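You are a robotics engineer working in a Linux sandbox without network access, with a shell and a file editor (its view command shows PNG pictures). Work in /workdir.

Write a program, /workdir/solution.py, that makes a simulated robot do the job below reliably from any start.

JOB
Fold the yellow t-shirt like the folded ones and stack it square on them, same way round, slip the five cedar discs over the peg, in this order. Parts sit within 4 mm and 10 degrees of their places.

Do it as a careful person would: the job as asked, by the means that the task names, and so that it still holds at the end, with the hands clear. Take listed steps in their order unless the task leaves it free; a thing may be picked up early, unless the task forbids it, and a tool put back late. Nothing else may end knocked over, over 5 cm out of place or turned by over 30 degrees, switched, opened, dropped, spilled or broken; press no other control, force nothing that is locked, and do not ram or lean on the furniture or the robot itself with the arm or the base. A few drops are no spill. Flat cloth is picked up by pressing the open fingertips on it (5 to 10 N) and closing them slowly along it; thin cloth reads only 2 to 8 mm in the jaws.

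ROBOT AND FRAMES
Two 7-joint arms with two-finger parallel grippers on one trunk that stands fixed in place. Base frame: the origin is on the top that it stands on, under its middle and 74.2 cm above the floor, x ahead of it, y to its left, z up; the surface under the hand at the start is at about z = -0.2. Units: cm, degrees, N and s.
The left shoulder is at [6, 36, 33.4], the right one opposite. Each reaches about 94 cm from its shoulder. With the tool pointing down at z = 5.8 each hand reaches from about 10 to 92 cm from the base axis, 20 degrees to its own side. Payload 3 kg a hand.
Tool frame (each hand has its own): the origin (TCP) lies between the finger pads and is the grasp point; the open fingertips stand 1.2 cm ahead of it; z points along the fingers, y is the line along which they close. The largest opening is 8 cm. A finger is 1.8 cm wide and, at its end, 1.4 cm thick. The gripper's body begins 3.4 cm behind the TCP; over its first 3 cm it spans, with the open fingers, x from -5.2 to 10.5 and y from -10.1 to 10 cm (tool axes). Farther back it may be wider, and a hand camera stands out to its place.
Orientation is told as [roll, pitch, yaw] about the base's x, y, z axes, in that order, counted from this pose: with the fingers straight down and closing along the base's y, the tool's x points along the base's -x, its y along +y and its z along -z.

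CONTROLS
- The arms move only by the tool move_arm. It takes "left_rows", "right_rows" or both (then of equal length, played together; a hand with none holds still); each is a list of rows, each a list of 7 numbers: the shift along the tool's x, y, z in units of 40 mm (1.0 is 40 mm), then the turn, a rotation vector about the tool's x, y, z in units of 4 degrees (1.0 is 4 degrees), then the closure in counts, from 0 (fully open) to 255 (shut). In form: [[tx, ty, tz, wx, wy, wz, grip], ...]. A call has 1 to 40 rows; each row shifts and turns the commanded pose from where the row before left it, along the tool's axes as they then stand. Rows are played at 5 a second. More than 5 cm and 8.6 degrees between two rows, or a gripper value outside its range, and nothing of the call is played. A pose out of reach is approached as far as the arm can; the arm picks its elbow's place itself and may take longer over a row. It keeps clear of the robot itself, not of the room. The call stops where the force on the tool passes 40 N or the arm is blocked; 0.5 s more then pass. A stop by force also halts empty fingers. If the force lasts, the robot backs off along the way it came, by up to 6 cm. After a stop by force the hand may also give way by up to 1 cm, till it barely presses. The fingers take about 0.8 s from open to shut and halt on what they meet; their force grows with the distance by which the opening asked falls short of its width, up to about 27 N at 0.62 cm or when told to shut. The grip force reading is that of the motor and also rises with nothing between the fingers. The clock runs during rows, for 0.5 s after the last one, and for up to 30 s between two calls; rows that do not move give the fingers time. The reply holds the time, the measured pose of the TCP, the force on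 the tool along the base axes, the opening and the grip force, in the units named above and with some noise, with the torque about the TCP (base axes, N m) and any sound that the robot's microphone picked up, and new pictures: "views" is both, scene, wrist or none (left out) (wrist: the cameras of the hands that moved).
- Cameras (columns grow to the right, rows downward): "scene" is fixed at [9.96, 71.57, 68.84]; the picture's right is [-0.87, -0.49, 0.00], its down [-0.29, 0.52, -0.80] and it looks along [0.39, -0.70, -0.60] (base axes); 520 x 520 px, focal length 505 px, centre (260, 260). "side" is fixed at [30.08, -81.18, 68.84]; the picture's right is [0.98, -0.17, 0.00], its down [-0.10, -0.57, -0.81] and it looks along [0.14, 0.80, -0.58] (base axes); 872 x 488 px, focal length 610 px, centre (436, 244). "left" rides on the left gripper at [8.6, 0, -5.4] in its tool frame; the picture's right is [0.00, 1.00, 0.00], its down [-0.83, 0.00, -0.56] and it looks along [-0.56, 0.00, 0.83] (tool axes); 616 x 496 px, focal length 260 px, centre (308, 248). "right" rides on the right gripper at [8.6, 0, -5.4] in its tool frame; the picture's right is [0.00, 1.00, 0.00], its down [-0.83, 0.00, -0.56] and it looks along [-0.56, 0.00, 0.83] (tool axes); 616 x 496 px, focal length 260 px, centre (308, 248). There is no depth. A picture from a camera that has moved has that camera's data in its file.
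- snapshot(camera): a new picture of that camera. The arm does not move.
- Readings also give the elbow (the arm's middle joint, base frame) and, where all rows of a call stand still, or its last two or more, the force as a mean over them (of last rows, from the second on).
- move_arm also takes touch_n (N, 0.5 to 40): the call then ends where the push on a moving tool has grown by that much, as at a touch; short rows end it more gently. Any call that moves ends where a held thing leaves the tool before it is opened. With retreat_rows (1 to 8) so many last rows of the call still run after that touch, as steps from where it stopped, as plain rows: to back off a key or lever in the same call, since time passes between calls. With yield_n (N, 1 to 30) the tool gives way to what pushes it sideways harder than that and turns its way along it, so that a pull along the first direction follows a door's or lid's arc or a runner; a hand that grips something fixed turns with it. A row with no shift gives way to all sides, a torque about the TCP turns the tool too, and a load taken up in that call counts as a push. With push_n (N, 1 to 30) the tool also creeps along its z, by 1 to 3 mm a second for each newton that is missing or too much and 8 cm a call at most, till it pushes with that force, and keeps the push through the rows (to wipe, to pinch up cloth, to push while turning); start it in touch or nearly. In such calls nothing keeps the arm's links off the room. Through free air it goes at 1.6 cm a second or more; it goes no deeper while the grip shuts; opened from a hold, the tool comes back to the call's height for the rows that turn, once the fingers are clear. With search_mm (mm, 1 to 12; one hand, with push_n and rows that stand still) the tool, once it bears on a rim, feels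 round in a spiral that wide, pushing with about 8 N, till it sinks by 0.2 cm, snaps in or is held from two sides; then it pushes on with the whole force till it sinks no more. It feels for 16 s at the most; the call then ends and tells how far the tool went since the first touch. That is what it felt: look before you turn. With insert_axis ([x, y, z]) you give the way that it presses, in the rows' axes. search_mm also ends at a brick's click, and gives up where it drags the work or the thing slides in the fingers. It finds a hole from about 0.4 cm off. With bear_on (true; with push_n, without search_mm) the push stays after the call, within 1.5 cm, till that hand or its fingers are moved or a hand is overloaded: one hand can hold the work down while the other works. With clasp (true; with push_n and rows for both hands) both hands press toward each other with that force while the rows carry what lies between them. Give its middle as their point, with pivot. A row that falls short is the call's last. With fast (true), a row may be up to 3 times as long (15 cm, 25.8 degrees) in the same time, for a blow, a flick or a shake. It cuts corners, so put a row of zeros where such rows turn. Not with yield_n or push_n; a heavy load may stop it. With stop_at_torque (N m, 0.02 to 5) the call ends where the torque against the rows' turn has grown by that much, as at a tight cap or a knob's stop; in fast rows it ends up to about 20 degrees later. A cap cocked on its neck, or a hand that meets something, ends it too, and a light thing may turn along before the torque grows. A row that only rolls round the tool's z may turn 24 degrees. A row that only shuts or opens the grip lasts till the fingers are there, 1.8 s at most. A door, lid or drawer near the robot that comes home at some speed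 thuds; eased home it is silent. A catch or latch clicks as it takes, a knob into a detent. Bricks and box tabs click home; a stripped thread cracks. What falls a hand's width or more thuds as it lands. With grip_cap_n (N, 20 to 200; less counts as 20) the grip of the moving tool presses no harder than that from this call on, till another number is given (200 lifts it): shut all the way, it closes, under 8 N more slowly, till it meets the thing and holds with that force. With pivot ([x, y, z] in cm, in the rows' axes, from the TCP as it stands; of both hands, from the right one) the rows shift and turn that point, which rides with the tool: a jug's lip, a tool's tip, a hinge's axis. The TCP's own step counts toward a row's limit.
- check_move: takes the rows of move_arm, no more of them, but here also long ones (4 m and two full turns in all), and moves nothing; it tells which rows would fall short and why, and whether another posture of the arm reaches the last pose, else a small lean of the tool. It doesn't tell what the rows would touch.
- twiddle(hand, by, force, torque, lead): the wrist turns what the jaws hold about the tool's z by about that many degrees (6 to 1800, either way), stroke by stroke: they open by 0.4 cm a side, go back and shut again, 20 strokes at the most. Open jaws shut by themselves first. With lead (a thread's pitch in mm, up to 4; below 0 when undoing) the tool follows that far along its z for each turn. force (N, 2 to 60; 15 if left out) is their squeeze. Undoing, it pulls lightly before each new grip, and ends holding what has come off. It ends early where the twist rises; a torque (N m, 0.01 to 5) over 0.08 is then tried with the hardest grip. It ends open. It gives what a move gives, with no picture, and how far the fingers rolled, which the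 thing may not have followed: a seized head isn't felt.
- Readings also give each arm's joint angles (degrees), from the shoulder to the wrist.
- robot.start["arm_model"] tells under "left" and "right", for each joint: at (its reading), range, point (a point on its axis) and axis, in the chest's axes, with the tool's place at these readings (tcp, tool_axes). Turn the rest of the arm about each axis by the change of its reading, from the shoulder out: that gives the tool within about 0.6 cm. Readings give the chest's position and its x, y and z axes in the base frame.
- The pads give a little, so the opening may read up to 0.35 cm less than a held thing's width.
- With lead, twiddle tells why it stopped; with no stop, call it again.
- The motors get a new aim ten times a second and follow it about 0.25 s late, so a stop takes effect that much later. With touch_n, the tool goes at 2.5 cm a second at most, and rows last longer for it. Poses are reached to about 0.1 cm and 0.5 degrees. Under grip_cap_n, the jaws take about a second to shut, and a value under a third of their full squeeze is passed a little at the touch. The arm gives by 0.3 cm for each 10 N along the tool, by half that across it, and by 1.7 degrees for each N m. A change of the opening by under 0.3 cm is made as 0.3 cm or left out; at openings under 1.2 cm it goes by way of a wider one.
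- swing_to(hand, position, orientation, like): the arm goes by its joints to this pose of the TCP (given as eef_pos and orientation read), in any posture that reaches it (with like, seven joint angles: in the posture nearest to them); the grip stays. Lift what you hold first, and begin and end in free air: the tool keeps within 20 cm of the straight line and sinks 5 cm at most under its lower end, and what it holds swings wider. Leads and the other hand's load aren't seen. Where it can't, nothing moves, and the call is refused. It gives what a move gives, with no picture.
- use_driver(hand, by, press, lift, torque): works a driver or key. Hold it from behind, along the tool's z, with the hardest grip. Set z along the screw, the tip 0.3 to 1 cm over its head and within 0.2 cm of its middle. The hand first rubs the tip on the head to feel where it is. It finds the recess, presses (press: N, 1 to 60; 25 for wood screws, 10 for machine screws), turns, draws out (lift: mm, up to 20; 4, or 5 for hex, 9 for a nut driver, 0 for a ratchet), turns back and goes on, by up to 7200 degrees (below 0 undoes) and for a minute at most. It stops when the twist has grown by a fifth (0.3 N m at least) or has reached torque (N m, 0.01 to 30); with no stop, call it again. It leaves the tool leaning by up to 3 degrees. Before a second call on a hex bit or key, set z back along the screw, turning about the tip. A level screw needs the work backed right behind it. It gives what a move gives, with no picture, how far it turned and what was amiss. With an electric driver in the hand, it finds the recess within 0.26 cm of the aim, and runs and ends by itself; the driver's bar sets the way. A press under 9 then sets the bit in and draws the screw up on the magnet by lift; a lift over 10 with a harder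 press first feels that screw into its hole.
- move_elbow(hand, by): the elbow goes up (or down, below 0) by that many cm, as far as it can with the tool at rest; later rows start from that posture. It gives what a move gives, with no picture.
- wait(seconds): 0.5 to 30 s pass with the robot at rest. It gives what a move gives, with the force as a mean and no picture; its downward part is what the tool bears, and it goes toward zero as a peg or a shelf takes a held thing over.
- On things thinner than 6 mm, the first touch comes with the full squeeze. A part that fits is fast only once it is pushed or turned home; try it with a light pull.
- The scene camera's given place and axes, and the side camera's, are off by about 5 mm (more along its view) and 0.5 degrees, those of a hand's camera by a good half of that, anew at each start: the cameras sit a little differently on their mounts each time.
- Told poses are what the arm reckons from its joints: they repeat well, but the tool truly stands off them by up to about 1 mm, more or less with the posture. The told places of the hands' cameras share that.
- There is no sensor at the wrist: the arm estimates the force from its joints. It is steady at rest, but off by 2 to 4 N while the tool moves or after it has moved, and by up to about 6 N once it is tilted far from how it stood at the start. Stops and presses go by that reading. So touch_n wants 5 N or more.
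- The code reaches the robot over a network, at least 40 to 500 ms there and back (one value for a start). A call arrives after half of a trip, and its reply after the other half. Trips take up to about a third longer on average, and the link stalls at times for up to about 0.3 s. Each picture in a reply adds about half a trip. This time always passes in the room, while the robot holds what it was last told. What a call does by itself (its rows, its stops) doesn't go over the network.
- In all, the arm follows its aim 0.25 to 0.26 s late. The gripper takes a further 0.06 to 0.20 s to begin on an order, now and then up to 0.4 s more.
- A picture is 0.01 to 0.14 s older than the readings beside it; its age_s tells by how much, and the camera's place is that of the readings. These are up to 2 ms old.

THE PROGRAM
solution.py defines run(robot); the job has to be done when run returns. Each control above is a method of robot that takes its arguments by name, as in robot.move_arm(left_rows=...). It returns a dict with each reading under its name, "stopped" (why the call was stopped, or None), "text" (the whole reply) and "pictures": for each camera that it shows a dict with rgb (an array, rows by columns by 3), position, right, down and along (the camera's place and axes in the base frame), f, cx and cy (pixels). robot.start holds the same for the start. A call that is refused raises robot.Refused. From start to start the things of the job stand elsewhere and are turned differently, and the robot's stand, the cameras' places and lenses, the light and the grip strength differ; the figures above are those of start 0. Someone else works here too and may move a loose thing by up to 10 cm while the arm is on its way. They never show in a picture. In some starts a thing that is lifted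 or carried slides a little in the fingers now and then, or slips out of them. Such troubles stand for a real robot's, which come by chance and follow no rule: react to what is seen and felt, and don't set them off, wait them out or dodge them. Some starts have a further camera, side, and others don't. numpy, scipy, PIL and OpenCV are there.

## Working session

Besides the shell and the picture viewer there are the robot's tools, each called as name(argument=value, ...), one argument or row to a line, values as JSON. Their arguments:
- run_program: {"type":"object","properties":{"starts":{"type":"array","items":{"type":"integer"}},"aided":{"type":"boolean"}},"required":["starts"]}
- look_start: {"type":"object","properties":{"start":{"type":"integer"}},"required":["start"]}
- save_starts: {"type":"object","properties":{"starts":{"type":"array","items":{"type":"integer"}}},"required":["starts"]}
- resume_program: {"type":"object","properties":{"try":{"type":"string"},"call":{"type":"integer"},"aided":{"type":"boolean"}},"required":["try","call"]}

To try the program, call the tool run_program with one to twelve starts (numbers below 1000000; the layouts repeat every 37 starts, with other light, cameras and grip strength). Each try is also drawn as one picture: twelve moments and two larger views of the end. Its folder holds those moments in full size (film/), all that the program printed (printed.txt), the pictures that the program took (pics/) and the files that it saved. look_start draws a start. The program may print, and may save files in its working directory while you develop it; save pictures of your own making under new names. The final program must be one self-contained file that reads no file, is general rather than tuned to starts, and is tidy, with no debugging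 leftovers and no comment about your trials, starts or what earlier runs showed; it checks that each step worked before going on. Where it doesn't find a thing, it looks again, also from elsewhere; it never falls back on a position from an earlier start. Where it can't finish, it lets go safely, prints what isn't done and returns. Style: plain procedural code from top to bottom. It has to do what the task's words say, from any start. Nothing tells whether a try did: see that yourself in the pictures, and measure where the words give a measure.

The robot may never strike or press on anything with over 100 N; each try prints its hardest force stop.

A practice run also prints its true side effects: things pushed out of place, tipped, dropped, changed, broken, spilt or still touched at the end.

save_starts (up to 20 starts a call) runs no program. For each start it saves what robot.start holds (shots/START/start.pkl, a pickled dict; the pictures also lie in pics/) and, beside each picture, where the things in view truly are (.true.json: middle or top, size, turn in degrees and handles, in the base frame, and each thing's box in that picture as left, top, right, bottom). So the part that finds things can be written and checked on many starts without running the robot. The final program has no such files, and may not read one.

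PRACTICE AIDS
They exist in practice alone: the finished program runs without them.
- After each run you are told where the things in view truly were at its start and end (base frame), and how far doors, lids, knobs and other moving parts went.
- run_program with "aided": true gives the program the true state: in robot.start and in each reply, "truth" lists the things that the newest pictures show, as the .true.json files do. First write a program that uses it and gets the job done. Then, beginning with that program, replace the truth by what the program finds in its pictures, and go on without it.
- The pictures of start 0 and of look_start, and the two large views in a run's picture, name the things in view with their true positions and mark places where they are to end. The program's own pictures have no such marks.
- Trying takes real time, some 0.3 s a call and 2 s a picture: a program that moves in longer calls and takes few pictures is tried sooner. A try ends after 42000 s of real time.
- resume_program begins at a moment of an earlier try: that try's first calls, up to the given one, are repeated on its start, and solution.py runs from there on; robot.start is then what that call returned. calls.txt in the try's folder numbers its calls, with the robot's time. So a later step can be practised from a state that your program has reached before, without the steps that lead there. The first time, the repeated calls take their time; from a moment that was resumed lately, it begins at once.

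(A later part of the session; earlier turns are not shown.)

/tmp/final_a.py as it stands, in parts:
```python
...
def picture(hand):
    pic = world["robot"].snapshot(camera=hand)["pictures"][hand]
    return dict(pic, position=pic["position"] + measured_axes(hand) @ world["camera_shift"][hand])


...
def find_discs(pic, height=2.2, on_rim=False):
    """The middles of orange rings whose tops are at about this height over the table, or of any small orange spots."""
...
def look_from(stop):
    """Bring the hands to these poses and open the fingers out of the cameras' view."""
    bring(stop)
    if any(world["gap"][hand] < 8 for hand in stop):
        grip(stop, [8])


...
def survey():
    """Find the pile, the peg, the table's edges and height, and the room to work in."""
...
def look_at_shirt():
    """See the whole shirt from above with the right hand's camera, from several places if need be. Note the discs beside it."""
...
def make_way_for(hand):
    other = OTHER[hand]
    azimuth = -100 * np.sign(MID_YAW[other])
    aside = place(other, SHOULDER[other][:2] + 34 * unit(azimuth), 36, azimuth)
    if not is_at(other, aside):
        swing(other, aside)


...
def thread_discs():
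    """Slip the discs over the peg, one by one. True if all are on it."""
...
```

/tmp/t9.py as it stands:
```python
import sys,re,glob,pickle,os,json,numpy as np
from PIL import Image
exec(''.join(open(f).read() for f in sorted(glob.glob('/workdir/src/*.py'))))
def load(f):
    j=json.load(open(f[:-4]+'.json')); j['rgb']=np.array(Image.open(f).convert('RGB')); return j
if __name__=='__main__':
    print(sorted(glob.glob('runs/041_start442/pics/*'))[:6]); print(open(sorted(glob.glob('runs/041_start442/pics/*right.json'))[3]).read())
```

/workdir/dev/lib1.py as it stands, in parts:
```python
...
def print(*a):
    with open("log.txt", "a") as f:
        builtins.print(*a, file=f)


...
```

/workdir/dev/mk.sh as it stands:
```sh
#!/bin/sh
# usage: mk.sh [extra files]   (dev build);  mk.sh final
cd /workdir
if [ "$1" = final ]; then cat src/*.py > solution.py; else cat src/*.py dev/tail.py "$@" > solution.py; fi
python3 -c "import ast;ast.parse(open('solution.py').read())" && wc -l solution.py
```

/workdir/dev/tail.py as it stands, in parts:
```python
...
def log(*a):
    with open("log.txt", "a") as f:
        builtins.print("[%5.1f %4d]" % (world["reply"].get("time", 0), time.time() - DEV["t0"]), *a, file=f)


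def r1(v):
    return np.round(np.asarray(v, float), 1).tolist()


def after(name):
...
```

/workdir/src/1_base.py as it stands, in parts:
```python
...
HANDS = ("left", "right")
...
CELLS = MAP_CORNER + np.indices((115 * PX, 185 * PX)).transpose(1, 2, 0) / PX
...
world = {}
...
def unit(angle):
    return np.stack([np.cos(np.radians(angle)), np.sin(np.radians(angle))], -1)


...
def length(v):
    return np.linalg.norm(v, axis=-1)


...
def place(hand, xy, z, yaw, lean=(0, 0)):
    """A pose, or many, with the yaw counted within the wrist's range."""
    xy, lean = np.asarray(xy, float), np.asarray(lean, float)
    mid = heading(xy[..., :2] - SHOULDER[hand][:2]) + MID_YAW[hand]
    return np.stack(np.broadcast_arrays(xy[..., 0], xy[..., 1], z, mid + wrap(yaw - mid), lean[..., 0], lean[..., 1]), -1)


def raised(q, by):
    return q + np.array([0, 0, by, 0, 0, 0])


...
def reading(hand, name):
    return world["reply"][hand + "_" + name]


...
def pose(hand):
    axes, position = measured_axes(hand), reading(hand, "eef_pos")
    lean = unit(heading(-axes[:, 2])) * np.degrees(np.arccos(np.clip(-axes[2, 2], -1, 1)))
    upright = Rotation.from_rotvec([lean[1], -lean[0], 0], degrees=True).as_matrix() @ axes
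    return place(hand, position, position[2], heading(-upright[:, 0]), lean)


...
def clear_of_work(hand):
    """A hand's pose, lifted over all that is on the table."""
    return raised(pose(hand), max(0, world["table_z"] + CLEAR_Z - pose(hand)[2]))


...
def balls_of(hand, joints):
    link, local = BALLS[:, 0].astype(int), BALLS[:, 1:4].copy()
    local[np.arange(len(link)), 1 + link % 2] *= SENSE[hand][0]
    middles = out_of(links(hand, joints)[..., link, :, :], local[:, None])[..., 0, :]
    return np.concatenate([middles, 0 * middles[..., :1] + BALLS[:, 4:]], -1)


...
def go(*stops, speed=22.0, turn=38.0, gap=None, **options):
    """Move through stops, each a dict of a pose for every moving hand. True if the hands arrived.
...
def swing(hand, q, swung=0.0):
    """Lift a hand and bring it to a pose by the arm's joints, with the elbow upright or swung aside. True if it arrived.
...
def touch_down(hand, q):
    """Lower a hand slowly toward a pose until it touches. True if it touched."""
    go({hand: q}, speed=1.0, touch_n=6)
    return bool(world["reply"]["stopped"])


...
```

run_program(
  starts=[0,1,2,3],
)

```text
start 0: the program ran to its end; ended at 42 s after 195 calls; force stops 0; side effects: none; picture: runs/056_start0/film.png
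truly, at the start (base frame, cm): yellow t-shirt middle [60.0, -36.0, 2.8], its own corners (two of the hem, then the upper outer ends) [[56.8, -37.1, 0.6], [59.3, -37.8, -0.1], [65.7, -44.7, -0.1], [57.5, -26.0, -0.1]], the middle of its top edge [64.4, -34.4, 0.0], 21% lying open; cedar disc middle [30.3, -2.8, 1.2], turned 84.0 degrees; cedar disc middle [28.7, 7.2, 1.4], turned 96.0 degrees; cedar disc middle [28.0, 13.8, 1.4], turned 96.0 degrees; cedar disc middle [27.4, 20.4, 1.4], turned 96.0 degrees; cedar disc middle [22.7, 29.6, 1.1], turned 67.0 degrees; folded green t-shirt middle [55.0, 21.5, 3.7], turned 97.0 degrees; folded blue t-shirt middle [55.0, 22.4, 1.6], turned 94.0 degrees; washing board middle [50.8, 21.6, 4.6], turned 96.0 degrees; orange towel middle [59.0, 49.4, 2.3], its own corners [[58.5, 57.5, 0.3], [49.4, 46.6, 1.3], [68.5, 45.3, 0.1], [55.1, 55.1, 5.1]], 24% lying open; cedar board middle [28.0, 13.8, 0.2], turned 96.0 degrees
truly, at the end (base frame, cm): yellow t-shirt middle [60.0, -36.0, 2.8], its own corners (two of the hem, then the upper outer ends) [[56.8, -37.1, 0.6], [59.3, -37.8, -0.1], [65.7, -44.7, -0.1], [57.5, -26.0, -0.1]], the middle of its top edge [64.4, -34.4, 0.0], 21% lying open; cedar disc middle [30.3, -2.8, 1.2], turned 84.0 degrees; cedar disc middle [28.7, 7.2, 1.4], turned 96.0 degrees; cedar disc middle [28.0, 13.8, 1.4], turned 96.0 degrees; cedar disc middle [27.4, 20.4, 1.4], turned 96.0 degrees; cedar disc middle [22.7, 29.6, 1.1], turned 67.0 degrees; cedar board middle [28.0, 13.8, 0.2], turned 96.0 degrees

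start 1: the program ran to its end; ended at 47 s after 134 calls; force stops 0; side effects: none; picture: runs/056_start1/film.png
truly, at the start (base frame, cm): yellow t-shirt middle [40.7, -39.7, 3.0], its own corners (two of the hem, then the upper outer ends) [[37.5, -40.8, 0.8], [40.1, -41.5, 0.1], [46.5, -48.3, 0.1], [38.0, -29.7, 0.1]], the middle of its top edge [45.1, -38.0, 0.1], 22% lying open; cedar disc middle [17.8, 1.5, 1.3], turned 80.0 degrees; cedar disc middle [21.1, 8.3, 1.6], turned 13.0 degrees; cedar disc middle [24.0, 16.6, 1.6], turned 79.0 degrees; cedar disc middle [25.3, 23.0, 1.6], turned 79.0 degrees; cedar disc middle [26.5, 29.5, 1.6], turned 79.0 degrees; folded green t-shirt middle [52.1, 16.2, 3.9], turned 80.0 degrees; folded blue t-shirt middle [52.3, 17.0, 1.8], turned 78.0 degrees; washing board middle [48.1, 17.5, 4.8], turned 79.0 degrees; orange towel middle [64.0, 41.8, 2.5], its own corners [[65.8, 49.6, 0.5], [54.0, 41.8, 1.4], [71.9, 35.1, 0.3], [61.8, 48.3, 5.3]], 24% lying open; cedar board middle [24.0, 16.6, 0.4], turned 79.0 degrees
truly, at the end (base frame, cm): yellow t-shirt middle [40.7, -39.7, 3.0], its own corners (two of the hem, then the upper outer ends) [[37.5, -40.8, 0.8], [40.1, -41.5, 0.1], [46.5, -48.3, 0.1], [38.0, -29.7, 0.1]], the middle of its top edge [45.1, -38.0, 0.1], 22% lying open; cedar disc middle [17.8, 1.5, 1.3], turned 80.0 degrees; cedar disc middle [21.1, 8.3, 1.6], turned 13.0 degrees; cedar disc middle [24.0, 16.6, 1.6], turned 79.0 degrees; cedar disc middle [25.3, 23.0, 1.6], turned 79.0 degrees; cedar disc middle [26.5, 29.5, 1.6], turned 79.0 degrees; cedar board middle [24.0, 16.6, 0.4], turned 79.0 degrees; washing board middle [48.1, 17.5, 4.8], turned 79.0 degrees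; folded green t-shirt middle [52.1, 16.2, 3.9], turned 80.0 degrees; folded blue t-shirt middle [52.3, 17.0, 1.8], turned 78.0 degrees

start 2: the program ran to its end; ended at 59 s after 198 calls; force stops 0; side effects: none; picture: runs/056_start2/film.png
truly, at the start (base frame, cm): yellow t-shirt middle [53.7, -46.2, 2.8], its own corners (two of the hem, then the upper outer ends) [[50.6, -47.4, 0.6], [53.2, -48.0, -0.1], [59.8, -54.6, -0.1], [50.6, -36.3, -0.1]], the middle of its top edge [58.0, -44.3, 0.0], 21% lying open; cedar disc middle [14.8, -10.4, 1.4], turned -159.0 degrees; cedar disc middle [16.1, -2.0, 1.4], turned 99.0 degrees; cedar disc middle [11.4, 4.9, 1.2], turned -139.0 degrees; cedar disc middle [14.0, 11.0, 1.4], turned 99.0 degrees; cedar disc middle [13.7, 20.1, 1.4], turned -64.0 degrees; folded green t-shirt middle [41.5, 13.7, 3.7], turned 100.0 degrees; folded blue t-shirt middle [41.5, 14.6, 1.6], turned 98.0 degrees; washing board middle [37.4, 13.6, 4.6], turned 99.0 degrees
truly, at the end (base frame, cm): yellow t-shirt middle [53.7, -46.2, 2.8], its own corners (two of the hem, then the upper outer ends) [[50.6, -47.4, 0.6], [53.2, -48.0, -0.1], [59.8, -54.6, -0.1], [50.6, -36.3, -0.1]], the middle of its top edge [58.0, -44.3, 0.0], 21% lying open; cedar disc middle [14.8, -10.4, 1.4], turned -159.0 degrees; cedar disc middle [16.1, -2.0, 1.4], turned 99.0 degrees; cedar disc middle [11.4, 4.9, 1.2], turned -139.0 degrees; cedar disc middle [14.0, 11.0, 1.4], turned 99.0 degrees; cedar disc middle [13.7, 20.1, 1.4], turned -64.0 degrees; cedar board middle [15.1, 4.5, 0.2], turned 99.0 degrees; washing board middle [37.4, 13.6, 4.6], turned 99.0 degrees; folded green t-shirt middle [41.5, 13.7, 3.7], turned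 100.0 degrees; folded blue t-shirt middle [41.5, 14.6, 1.6], turned 98.0 degrees

start 3: the program ran to its end; ended at 47 s after 136 calls; force stops 0; side effects: none; picture: runs/056_start3/film.png
truly, at the start (base frame, cm): yellow t-shirt middle [47.7, -55.4, 2.8], its own corners (two of the hem, then the upper outer ends) [[44.6, -56.6, 0.6], [47.2, -57.2, -0.1], [53.7, -63.9, -0.1], [44.9, -45.4, -0.1]], the middle of its top edge [52.1, -53.6, -0.1], 21% lying open; cedar disc middle [23.4, -17.0, 1.2], turned 131.0 degrees; cedar disc middle [20.5, -8.4, 1.4], turned 120.0 degrees; cedar disc middle [20.6, -0.5, 1.4], turned -147.0 degrees; cedar disc middle [23.7, 6.3, 1.4], turned 85.0 degrees; cedar disc middle [23.4, 16.5, 1.1], turned -111.0 degrees; folded green t-shirt middle [51.0, 2.2, 3.7], turned 86.0 degrees; folded blue t-shirt middle [51.2, 3.0, 1.6], turned 83.0 degrees; washing board middle [47.0, 3.1, 4.6], turned 85.0 degrees; cedar board middle [23.1, -0.3, 0.2], turned 85.0 degrees; orange towel middle [60.3, 28.8, 2.3], its own corners [[61.3, 36.8, 0.3], [50.4, 27.9, 1.2], [68.8, 23.0, 0.1], [57.5, 35.2, 5.1]], 24% lying open
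truly, at the end (base frame, cm): yellow t-shirt middle [47.7, -55.4, 2.8], its own corners (two of the hem, then the upper outer ends) [[44.6, -56.6, 0.6], [47.2, -57.2, -0.1], [53.7, -63.9, -0.1], [44.9, -45.4, -0.1]], the middle of its top edge [52.1, -53.6, -0.1], 21% lying open; cedar disc middle [23.4, -17.0, 1.2], turned 131.0 degrees; cedar disc middle [20.5, -8.4, 1.4], turned 120.0 degrees; cedar disc middle [20.6, -0.5, 1.4], turned -147.0 degrees; cedar disc middle [23.7, 6.3, 1.4], turned 85.0 degrees; cedar disc middle [23.4, 16.5, 1.1], turned -111.0 degrees; cedar board middle [23.1, -0.3, 0.2], turned 85.0 degrees; washing board middle [47.0, 3.1, 4.6], turned 85.0 degrees; folded green t-shirt middle [51.0, 2.2, 3.7], turned 86.0 degrees; folded blue t-shirt middle [51.2, 3.0, 1.6], turned 83.0 degrees
```

```bash
cd /workdir && for s in 0 1 2 3; do cut -c13- runs/056_start$s/log.txt; done
```

```text
 disc [ 10.7 -24.1] gap 8
 dir   -28  -19  -10    0   12   24   35   44   52   60   68
  -15    .    .    .    .    .    .    .    .    .    .    .
    0    .    .    .    .    .    .    .    .    .    .    .
   15    .    .    .    .    .    .    .  1.8  1.8  1.2  0.6
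   30  1.2  1.8    .    .    .    .    .  1.8  0.0  0.0  0.0
   45  0.6  1.8    .    .    .    .    .  1.8  0.0  0.0  0.0
   60  0.6  1.2    .    .    .    .    .  1.2  0.0  0.0  0.0
   75  0.6  1.2    .    .    .    .    .  1.2  0.0  0.0  0.0
   90  0.6  1.8    .    .    .    .    .  1.8  0.0    .    .
  105  1.2  1.8    .    .    .    .    .  1.8  0.0    .    .
  120    .    .    .    .    .    .    .  1.8    .    .    .
 disc [  8.7 -25.7] gap 8
 dir   -28  -19  -10    0   12   24   35   44   52   60   68
  -15    .    .    .    .    .    .    .    .    .    .    .
    0    .    .    .    .    .    .    .    .    .    .    .
   15    .    .    .    .    .    .    .    .    .    .    .
   30    .    .    .    .    .    .    .    .    .    .  1.8
   45    .    .    .    .    .    .    .    .    .  0.6  0.0
   60    .    .    .    .    .    .    .    .  1.8  0.6  0.0
   75    .    .    .    .    .    .    .    .  1.8  0.0  0.0
   90    .    .    .    .    .    .    .    .    .    .    .
  105    .    .    .    .    .    .    .    .    .    .    .
  120    .    .    .    .    .    .    .    .    .    .    .
 disc [ 10.7 -24.1] gap 5.2
 dir   -28  -19  -10    0   12   24   35   44   52   60   68
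  -15    .    .    .    .    .    .    .    .    .    .    .
    0    .    .    .    .    .    .    .    .    .    .    .
   15    .    .    .    .    .    .    .  1.8  1.2  0.6  0.0
   30  1.2  1.8    .    .    .    .    .  1.8  0.0  0.0  0.0
   45  0.6  1.8    .    .    .    .    .  1.8  0.0  0.0  0.0
   60  0.6  1.2    .    .    .    .    .  1.2  0.0  0.0  0.0
   75  0.6  1.2    .    .    .    .    .  1.2  0.0  0.0  0.0
   90  0.6  1.8    .    .    .    .    .  1.8  0.0    .    .
  105  0.6  1.8    .    .    .    .    .  1.8  0.0    .    .
  120    .    .    .    .    .    .    .  1.8    .    .    .
 disc [  8.7 -25.7] gap 5.2
 dir   -28  -19  -10    0   12   24   35   44   52   60   68
  -15    .    .    .    .    .    .    .    .    .    .    .
    0    .    .    .    .    .    .    .    .    .    .    .
   15    .    .    .    .    .    .    .    .    .    .    .
   30    .    .    .    .    .    .    .    .    .  1.8  1.2
   45    .    .    .    .    .    .    .    .    .  0.6  0.0
   60    .    .    .    .    .    .    .    .  1.8  0.6  0.0
   75    .    .    .    .    .    .    .    .  1.8  0.0  0.0
   90    .    .    .    .    .    .    .    .    .    .    .
  105    .    .    .    .    .    .    .    .    .    .    .
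  120    .    .    .    .    .    .    .    .    .    .    .
```

```bash
cd /workdir && cat > dev/r17.py <<'E'


def run(robot):
    world.update(robot=robot, reply=robot.start, gap=dict.fromkeys(HANDS, 8), table_z=0.0, obstacles={}, lay_costs={},
                 camera_shift={hand: np.zeros(3) for hand in HANDS}, moves_left=60, missed=0, creases=0, tried=[], last_tip=np.inf)
    survey()
    make_way_for("right")
    for lean in (-24, -28, -31, 35, 44, 50, 55, 60, 66):
        yaw = 60 if lean > 0 else 150
        q = place("right", (42, -14), world["table_z"] + 4.5, yaw, lean * unit(yaw))
        swing("right", raised(q, 8))
        go({"right": q}, gap=5.2, speed=4)
        touch_down("right", raised(q, -4.3))
        b = balls_of("right", np.array(reading("right", "joint angles")))[8:19]
        log("LEAN", lean, "z %.2f" % (pose("right")[2] - world["table_z"]), reading("right", "wrist_torque"), "arm low", r1((b[:, 2] - b[:, 3]).min() - world["table_z"]))
        if lean in (55, 66, -31):
            picture("side"); picture("scene")
        go({"right": raised(q, 8)})
E
dev/mk.sh dev/r17.py
```

```text
1946 solution.py
```

run_program(
  starts=[0],
)

```text
start 0: the program ran to its end; ended at 148 s after 74 calls; force stops 0; side effects: none; picture: runs/057_start0/film.png
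truly, at the start (base frame, cm): yellow t-shirt middle [60.0, -36.0, 2.8], its own corners (two of the hem, then the upper outer ends) [[56.8, -37.1, 0.6], [59.3, -37.8, -0.1], [65.7, -44.7, -0.1], [57.5, -26.0, -0.1]], the middle of its top edge [64.4, -34.4, 0.0], 21% lying open; cedar disc middle [30.3, -2.8, 1.2], turned 84.0 degrees; cedar disc middle [28.7, 7.2, 1.4], turned 96.0 degrees; cedar disc middle [28.0, 13.8, 1.4], turned 96.0 degrees; cedar disc middle [27.4, 20.4, 1.4], turned 96.0 degrees; cedar disc middle [22.7, 29.6, 1.1], turned 67.0 degrees; folded green t-shirt middle [55.0, 21.5, 3.7], turned 97.0 degrees; folded blue t-shirt middle [55.0, 22.4, 1.6], turned 94.0 degrees; washing board middle [50.8, 21.6, 4.6], turned 96.0 degrees; orange towel middle [59.0, 49.4, 2.3], its own corners [[58.5, 57.5, 0.3], [49.4, 46.6, 1.3], [68.5, 45.3, 0.1], [55.1, 55.1, 5.1]], 24% lying open; cedar board middle [28.0, 13.8, 0.2], turned 96.0 degrees
truly, at the end (base frame, cm): yellow t-shirt middle [60.0, -36.0, 2.8], its own corners (two of the hem, then the upper outer ends) [[56.8, -37.1, 0.6], [59.3, -37.8, -0.1], [65.7, -44.7, -0.1], [57.5, -26.0, -0.1]], the middle of its top edge [64.4, -34.4, 0.0], 21% lying open; cedar disc middle [30.3, -2.8, 1.2], turned 84.0 degrees; cedar disc middle [28.7, 7.2, 1.4], turned 96.0 degrees; cedar disc middle [28.0, 13.8, 1.4], turned 96.0 degrees; cedar disc middle [27.4, 20.4, 1.4], turned 96.0 degrees; cedar disc middle [22.7, 29.6, 1.1], turned 67.0 degrees; cedar board middle [28.0, 13.8, 0.2], turned 96.0 degrees; washing board middle [50.8, 21.6, 4.6], turned 96.0 degrees; folded green t-shirt middle [55.0, 21.5, 3.7], turned 97.0 degrees; folded blue t-shirt middle [55.0, 22.4, 1.6], turned 94.0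 degrees
```

```bash
cd /workdir && grep -A1 -B1 LEAN runs/057_start0/log.txt | grep -v remark | cut -c13-150; ls runs/057_start0/pics/*.png | tail -6
```

```text
    touch True z 1.44 [42.1, -14.05] [-1.3, 0.0, -0.1] 5.19
 LEAN -24 z 1.44 [0.06, -0.04, 0.0] arm low 13.9
    touch True z 1.45 [41.94, -13.99] [-0.5, -1.5, 1.9] 5.19
 LEAN -28 z 1.45 [-0.03, -0.08, -0.27] arm low 13.4
    touch True z 1.45 [41.99, -14.0] [0.6, 1.8, 0.3] 5.19
 LEAN -31 z 1.45 [-0.01, 0.06, 0.23] arm low 12.9
    touch True z 1.48 [42.04, -13.96] [0.0, 1.4, 1.0] 5.19
 LEAN 35 z 1.48 [0.05, 0.09, 0.14] arm low 12.2
    touch True z 1.47 [42.01, -13.91] [-0.1, -0.1, 0.3] 5.19
 LEAN 44 z 1.47 [0.0, 0.21, 0.17] arm low 10.3
    touch True z 1.42 [41.99, -13.93] [-0.9, 2.7, 0.9] 5.19
 LEAN 50 z 1.42 [0.02, -0.06, 0.29] arm low 8.9
    touch True z 1.58 [42.04, -13.99] [-1.1, 1.2, -0.4] 5.19
 LEAN 55 z 1.58 [0.0, -0.02, 0.18] arm low 7.9
    touch True z 2.20 [41.99, -14.01] [-1.0, 2.0, 0.9] 5.19
 LEAN 60 z 2.20 [-0.03, 0.08, 0.37] arm low 6.9
    touch True z 2.85 [41.98, -14.04] [-2.5, 0.4, 1.6] 5.19
 LEAN 66 z 2.85 [0.19, -0.14, 0.33] arm low 6.0
runs/057_start0/pics/050_side.png
runs/057_start0/pics/051_scene.png
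runs/057_start0/pics/078_side.png
runs/057_start0/pics/079_scene.png
runs/057_start0/pics/092_side.png
runs/057_start0/pics/093_scene.png
```

```bash
cd /workdir && cat > dev/r18.py <<'E'


after("lower_to_disc")(lambda out, hand, *a: picture(hand))
after("close_on_disc")(lambda out, hand: (picture(hand), log("   close_on_disc", out, reading(hand, "finger_gap"), r1(pose(hand)))))


def run(robot):
    world.update(robot=robot, reply=robot.start, gap=dict.fromkeys(HANDS, 8), table_z=0.0, obstacles={}, lay_costs={},
                 camera_shift={hand: np.zeros(3) for hand in HANDS}, moves_left=60, missed=0, creases=0, tried=[], last_tip=np.inf)
    survey()
    shirt = look_at_shirt()
    world["free"] = np.minimum(world["free"], -shirt["depth"])
    world["obstacles"]["heap"] = (shirt["depth"], 9)
    print(thread_discs())
    look_from({hand: clear_of_work(hand) for hand in HANDS})
E
dev/mk.sh dev/r18.py
```

```text
1943 solution.py
```

run_program(
  starts=[550],
  aided=true,
)

```text
start 550: the program ran to its end; ended at 735 s after 746 calls; force stops 1, the hardest at 40 N; side effects: none; picture: runs/058_start550/film.png
truly, at the start (base frame, cm): yellow t-shirt middle [40.0, -60.7, 3.0], its own corners (two of the hem, then the upper outer ends) [[37.2, -62.5, 0.8], [39.8, -62.6, 0.1], [47.5, -68.0, 0.1], [35.4, -51.4, 0.1]], the middle of its top edge [44.0, -58.2, 0.1], 22% lying open; cedar disc middle [10.7, -24.1, 1.3], turned -82.0 degrees; cedar disc middle [14.1, -12.5, 1.6], turned 179.0 degrees; cedar disc middle [12.9, -7.4, 1.6], turned 88.0 degrees; cedar disc middle [10.0, -0.1, 1.4], turned 32.0 degrees; cedar disc middle [11.8, 7.4, 1.6], turned -178.0 degrees; folded green t-shirt middle [40.7, -3.6, 3.9], turned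 89.0 degrees; folded blue t-shirt middle [40.8, -2.7, 1.8], turned 86.0 degrees; washing board middle [36.6, -2.9, 4.8], turned 88.0 degrees; orange towel middle [48.6, 23.5, 2.5], its own corners [[49.3, 31.5, 0.5], [38.7, 22.0, 1.4], [57.4, 18.1, 0.3], [45.5, 29.7, 5.3]], 24% lying open
truly, at the end (base frame, cm): yellow t-shirt middle [40.0, -60.7, 3.0], its own corners (two of the hem, then the upper outer ends) [[37.2, -62.5, 0.8], [39.8, -62.6, 0.1], [47.5, -68.0, 0.1], [35.4, -51.4, 0.1]], the middle of its top edge [44.0, -58.2, 0.1], 22% lying open; cedar disc middle [8.5, -26.0, 0.8], turned 1.0 degrees; cedar disc middle [21.8, -2.2, 3.2], turned -149.0 degrees; cedar disc middle [21.7, -2.2, 1.6], turned 124.0 degrees; cedar disc middle [21.7, -2.2, 4.8], turned 125.0 degrees; cedar disc middle [21.8, -2.2, 6.4], turned -76.0 degrees
False
```

```bash
cd /workdir && grep -n "plan_grasp" runs/058_start550*/log.txt | cut -c1-110; awk '/plan_grasp \(.left/{p=1} p' runs/058_start550*/log.txt | head -24 | cut -c13-260; ls runs/058_start550*/pics/*left.png
```

```text
16:[ 73.1   46] plan_grasp ('right', [12.8, -7.4, 1.6, 150.0, -10.4, 6.0], 2.1)  
34:[144.2  107] plan_grasp ('right', [14.0, -12.5, 1.6, 264.0, 2.0, 18.9], 2.5) 1 right hand would fall short:
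55:[233.2  183] plan_grasp ('right', [9.8, -0.0, 1.6, 144.0, 15.4, -11.2], 1.6)  
65:[269.1  210] plan_grasp ('right', [41.7, -30.5, 1.6, 78.0, 0.0, 0.0], 7.0)  
87:[352.9  278] plan_grasp ('right', [11.9, 7.5, 1.6, 78.0, 2.5, 11.7], 2.1)  
101:[414.4  324] plan_grasp ('right', [43.7, -24.2, 1.6, 90.0, 0.0, 0.0], 9.4)  
119:[491.4  397] plan_grasp ('left', [10.6, -24.1, 1.6, -144.0, 22.7, 16.5], -0.3) 1 left hand would fall shor
129:[533.5  431] plan_grasp ('left', [8.8, -24.6, 1.6, -96.0, 2.9, 27.8], -1.9) 8 left hand would fall short: 
143:[581.9  482] plan_grasp None 57 right hand would fall short: row 1, 2 (row 1: the arm would meet the robot
148:[605.4  509] plan_grasp None 57 right hand would fall short: row 1, 2 (row 1: the arm would meet the robot
153:[628.9  535] plan_grasp None 56 right hand would fall short: row 1, 2 (row 1: the arm would meet the robot
158:[652.2  560] plan_grasp None 57 right hand would fall short: row 1, 2 (row 1: the arm would meet the robot
163:[675.5  583] plan_grasp None 56 right hand would fall short: row 1, 2 (row 1: the arm would meet the robot
168:[698.8  605] plan_grasp None 56 right hand would fall short: row 1, 2 (row 1: the arm would meet the robot
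173:[721.7  628] plan_grasp None 57 right hand would fall short: row 1, 2 (row 1: the arm would meet the robot
 plan_grasp ('left', [10.6, -24.1, 1.6, -144.0, 22.7, 16.5], -0.3) 1 left hand would fall short: row 1, 2 (row 1: the arm would meet the robot's body; short by 75.0 cm and 96.0 degrees; another posture of the arm reaches the last pose)
    discs [[11.4, -23.4]] err [1.0]
    touch True z 2.24 [11.58, -23.38] [-0.6, 0.9, 0.2] 5.21
    lower 1.17 5.2 [11.6, -23.3, 2.4, -144.1, 22.8, 16.5]  
    close_on_disc False 0.0 [11.6, -23.3, 2.4, -144.1, 22.8, 16.5]
    fetch_disc False [5.18, 7.99]
    discs [[8.9, -24.8]] err [0.1]
    discs [[9.4, -24.6], [40.6, -56.6]] err [0.6, 45.0]
    find_peg [21.74, -2.07, 9.6]
    discs [[8.7, -24.6], [21.9, -2.2]] err [0.2, 0.1]
 plan_grasp ('left', [8.8, -24.6, 1.6, -96.0, 2.9, 27.8], -1.9) 8 left hand would fall short: row 1, 2 (row 1: the arm would meet the robot's body; short by 70.4 cm and 130.0 degrees; another posture of the arm reaches the last pose)
    REFUSED [9.5, -17.7, 17.1] [0.0, -28.0, -96.0] it found no way there; nothing moved
    REFUSED [9.5, -17.7, 17.1] [0.0, -28.0, -96.0] it found no way there; nothing moved
    remark: ['the left forearm leant on something, up to 7 N'] [7.99, 7.99] []
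    discs [[8.8, -23.5]] err [1.3]
    remark: ['the left forearm leant on something, up to 16 N'] [5.18, 7.99] []
    touch True z 2.26 [8.91, -23.16] [1.0, 1.0, 0.4] 5.18
    lower 1.14 5.2 [8.8, -23.1, 2.3, -96.2, 3.0, 27.8] 2 left hand would fall short: row 3 (row 3: the arm would meet the robot's body; short by 0.4 cm and 0.0 degrees; no clear posture reaches the last pose from here; it does with the tool turned 
    close_on_disc False 0.0 [8.8, -23.1, 2.4, -96.2, 3.1, 27.8]
    fetch_disc False [5.21, 7.99]
    discs [[9.1, -25.8]] err [0.6]
    discs [[9.5, -25.7], [40.6, -56.5]] err [1.0, 44.3]
    find_peg [21.77, -2.1, 9.6]
    discs [[8.6, -25.5], [21.9, -2.3]] err [0.5, 0.1]
runs/058_start550/pics/000_left.png
runs/058_start550/pics/003_left.png
runs/058_start550/pics/007_left.png
runs/058_start550/pics/029_left.png
runs/058_start550/pics/312_left.png
runs/058_start550/pics/318_left.png
runs/058_start550/pics/320_left.png
runs/058_start550/pics/345_left.png
runs/058_start550/pics/352_left.png
runs/058_start550/pics/354_left.png
```

```bash
cd /workdir && cat > /tmp/t20.py <<'E'
import sys; sys.path.insert(0,'/tmp')
from t9 import *
T=np.array([[10.7,-24.1,1.3],[14.1,-12.5,1.6],[12.9,-7.4,1.6],[10.0,-0.1,1.4],[11.8,7.4,1.6]])
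world.update(table_z=0.0,on_table=np.full(CELLS.shape[:2],9.))
for f in sorted(glob.glob('runs/058_start550/pics/*t.png')):
    p=load(f); p['position']=np.array(p['position'])
    if not 15<p['position'][2]<28 or p['position'][0]>33: continue
    TT=T.copy()
    if int(f.split('/')[-1][:3])>325: TT[0]=(8.8,-24.75,.8)
    for t in TT:
        d=t[:2]-p['position'][:2]; u=d/length(d); out=[]
        if length(d)>22: continue
        for h in (2.2,1.9,1.6,1.3):
            ds=[x for x in find_discs(p,h) if length(x-t[:2])<2.5]
            ds2=[x for x in find_discs(p,h,True) if length(x-t[:2])<2.5]
            out.append('%s/%s'%tuple('%5.2f'%((x[0]-t[:2])@u) if x else '  -  ' for x in (ds,ds2)))
        if any('.' in o for o in out): print(f[-13:-4],t,'tan %.2f'%(length(d)/(p['position'][2]-2)),*out,sep='  ')
E
python3 /tmp/t20.py; ls shots | wc -l
```

```text
041_right  [ 14.1 -12.5   1.6]  tan 0.51  -0.38/-0.57  -0.25/-0.45  -0.08/-0.35   0.06/-0.17
041_right  [12.9 -7.4  1.6]  tan 0.42  -0.32/-0.37  -0.20/-0.26  -0.07/-0.01   0.06/ 0.02
041_right  [10.  -0.1  1.4]  tan 0.50  -0.05/-0.29   0.08/-0.16   0.22/-0.03   0.40/ 0.08
041_right  [11.8  7.4  1.6]  tan 0.57   0.14/-0.15   0.31/ 0.01   0.49/ 0.20   0.67/ 0.40
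043_right  [ 14.1 -12.5   1.6]  tan 0.53  -0.38/-0.42  -0.24/-0.46  -0.07/-0.28   0.10/-0.14
043_right  [12.9 -7.4  1.6]  tan 0.44  -0.34/-0.24  -0.20/-0.07  -0.06/-0.08   0.07/ 0.08
043_right  [10.  -0.1  1.4]  tan 0.51  -0.07/-0.30   0.09/-0.18   0.23/-0.04   0.39/ 0.07
043_right  [11.8  7.4  1.6]  tan 0.57   0.11/-0.17   0.28/ 0.01   0.47/ 0.18   0.65/ 0.36
056_right  [ 10.7 -24.1   1.3]  tan 0.70  -0.42/-0.77  -0.20/-0.55   0.01/-0.40   0.23/-0.20
056_right  [ 14.1 -12.5   1.6]  tan 0.18  -0.42/-0.56  -0.36/-0.52  -0.30/-0.42  -0.23/-0.48
056_right  [12.9 -7.4  1.6]  tan 0.21  -0.10/ 0.11  -0.04/ 0.25   0.05/ 0.36   0.11/ 0.36
056_right  [10.  -0.1  1.4]  tan 0.53   0.12/ 0.02   0.29/ 0.12   0.46/ 0.28   0.63/ 0.38
056_right  [11.8  7.4  1.6]  tan 0.80   0.38/ 0.15   0.63/ 0.43   0.89/ 0.67   1.15/ 0.91
104_right  [ 14.1 -12.5   1.6]  tan 0.84  -0.33/-0.74  -0.08/-0.47   0.18/-0.24   0.43/ 0.03
148_right  [10.  -0.1  1.4]  tan 0.49  -0.03/-0.23   0.13/-0.11   0.25/ 0.02   0.41/ 0.14
148_right  [11.8  7.4  1.6]  tan 0.56   0.15/-0.16   0.33/ 0.02   0.50/ 0.18   0.67/ 0.34
158_right  [10.  -0.1  1.4]  tan 0.82  -0.13/-0.40   0.13/-0.19   0.39/ 0.01   0.65/ 0.23
158_right  [11.8  7.4  1.6]  tan 1.08   0.05/-0.33   0.39/-0.00   0.73/ 0.33   1.06/ 0.66
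225_right  [11.8  7.4  1.6]  tan 0.56   0.20/-0.05   0.38/ 0.10   0.55/ 0.28   0.72/ 0.45
231_right  [11.8  7.4  1.6]  tan 0.20  -0.02/ 0.26   0.04/ 0.31   0.10/ 0.32   0.17/ 0.42
/312_left  [ 10.7 -24.1   1.3]  tan 1.08  -0.93/-1.40  -0.60/-1.11  -0.29/-0.80   0.02/-0.53
/345_left  [  8.8  -24.75   0.8 ]  tan 1.09  -1.20/-1.60  -0.87/-1.31  -0.55/-1.06  -0.23/-0.81
37
```

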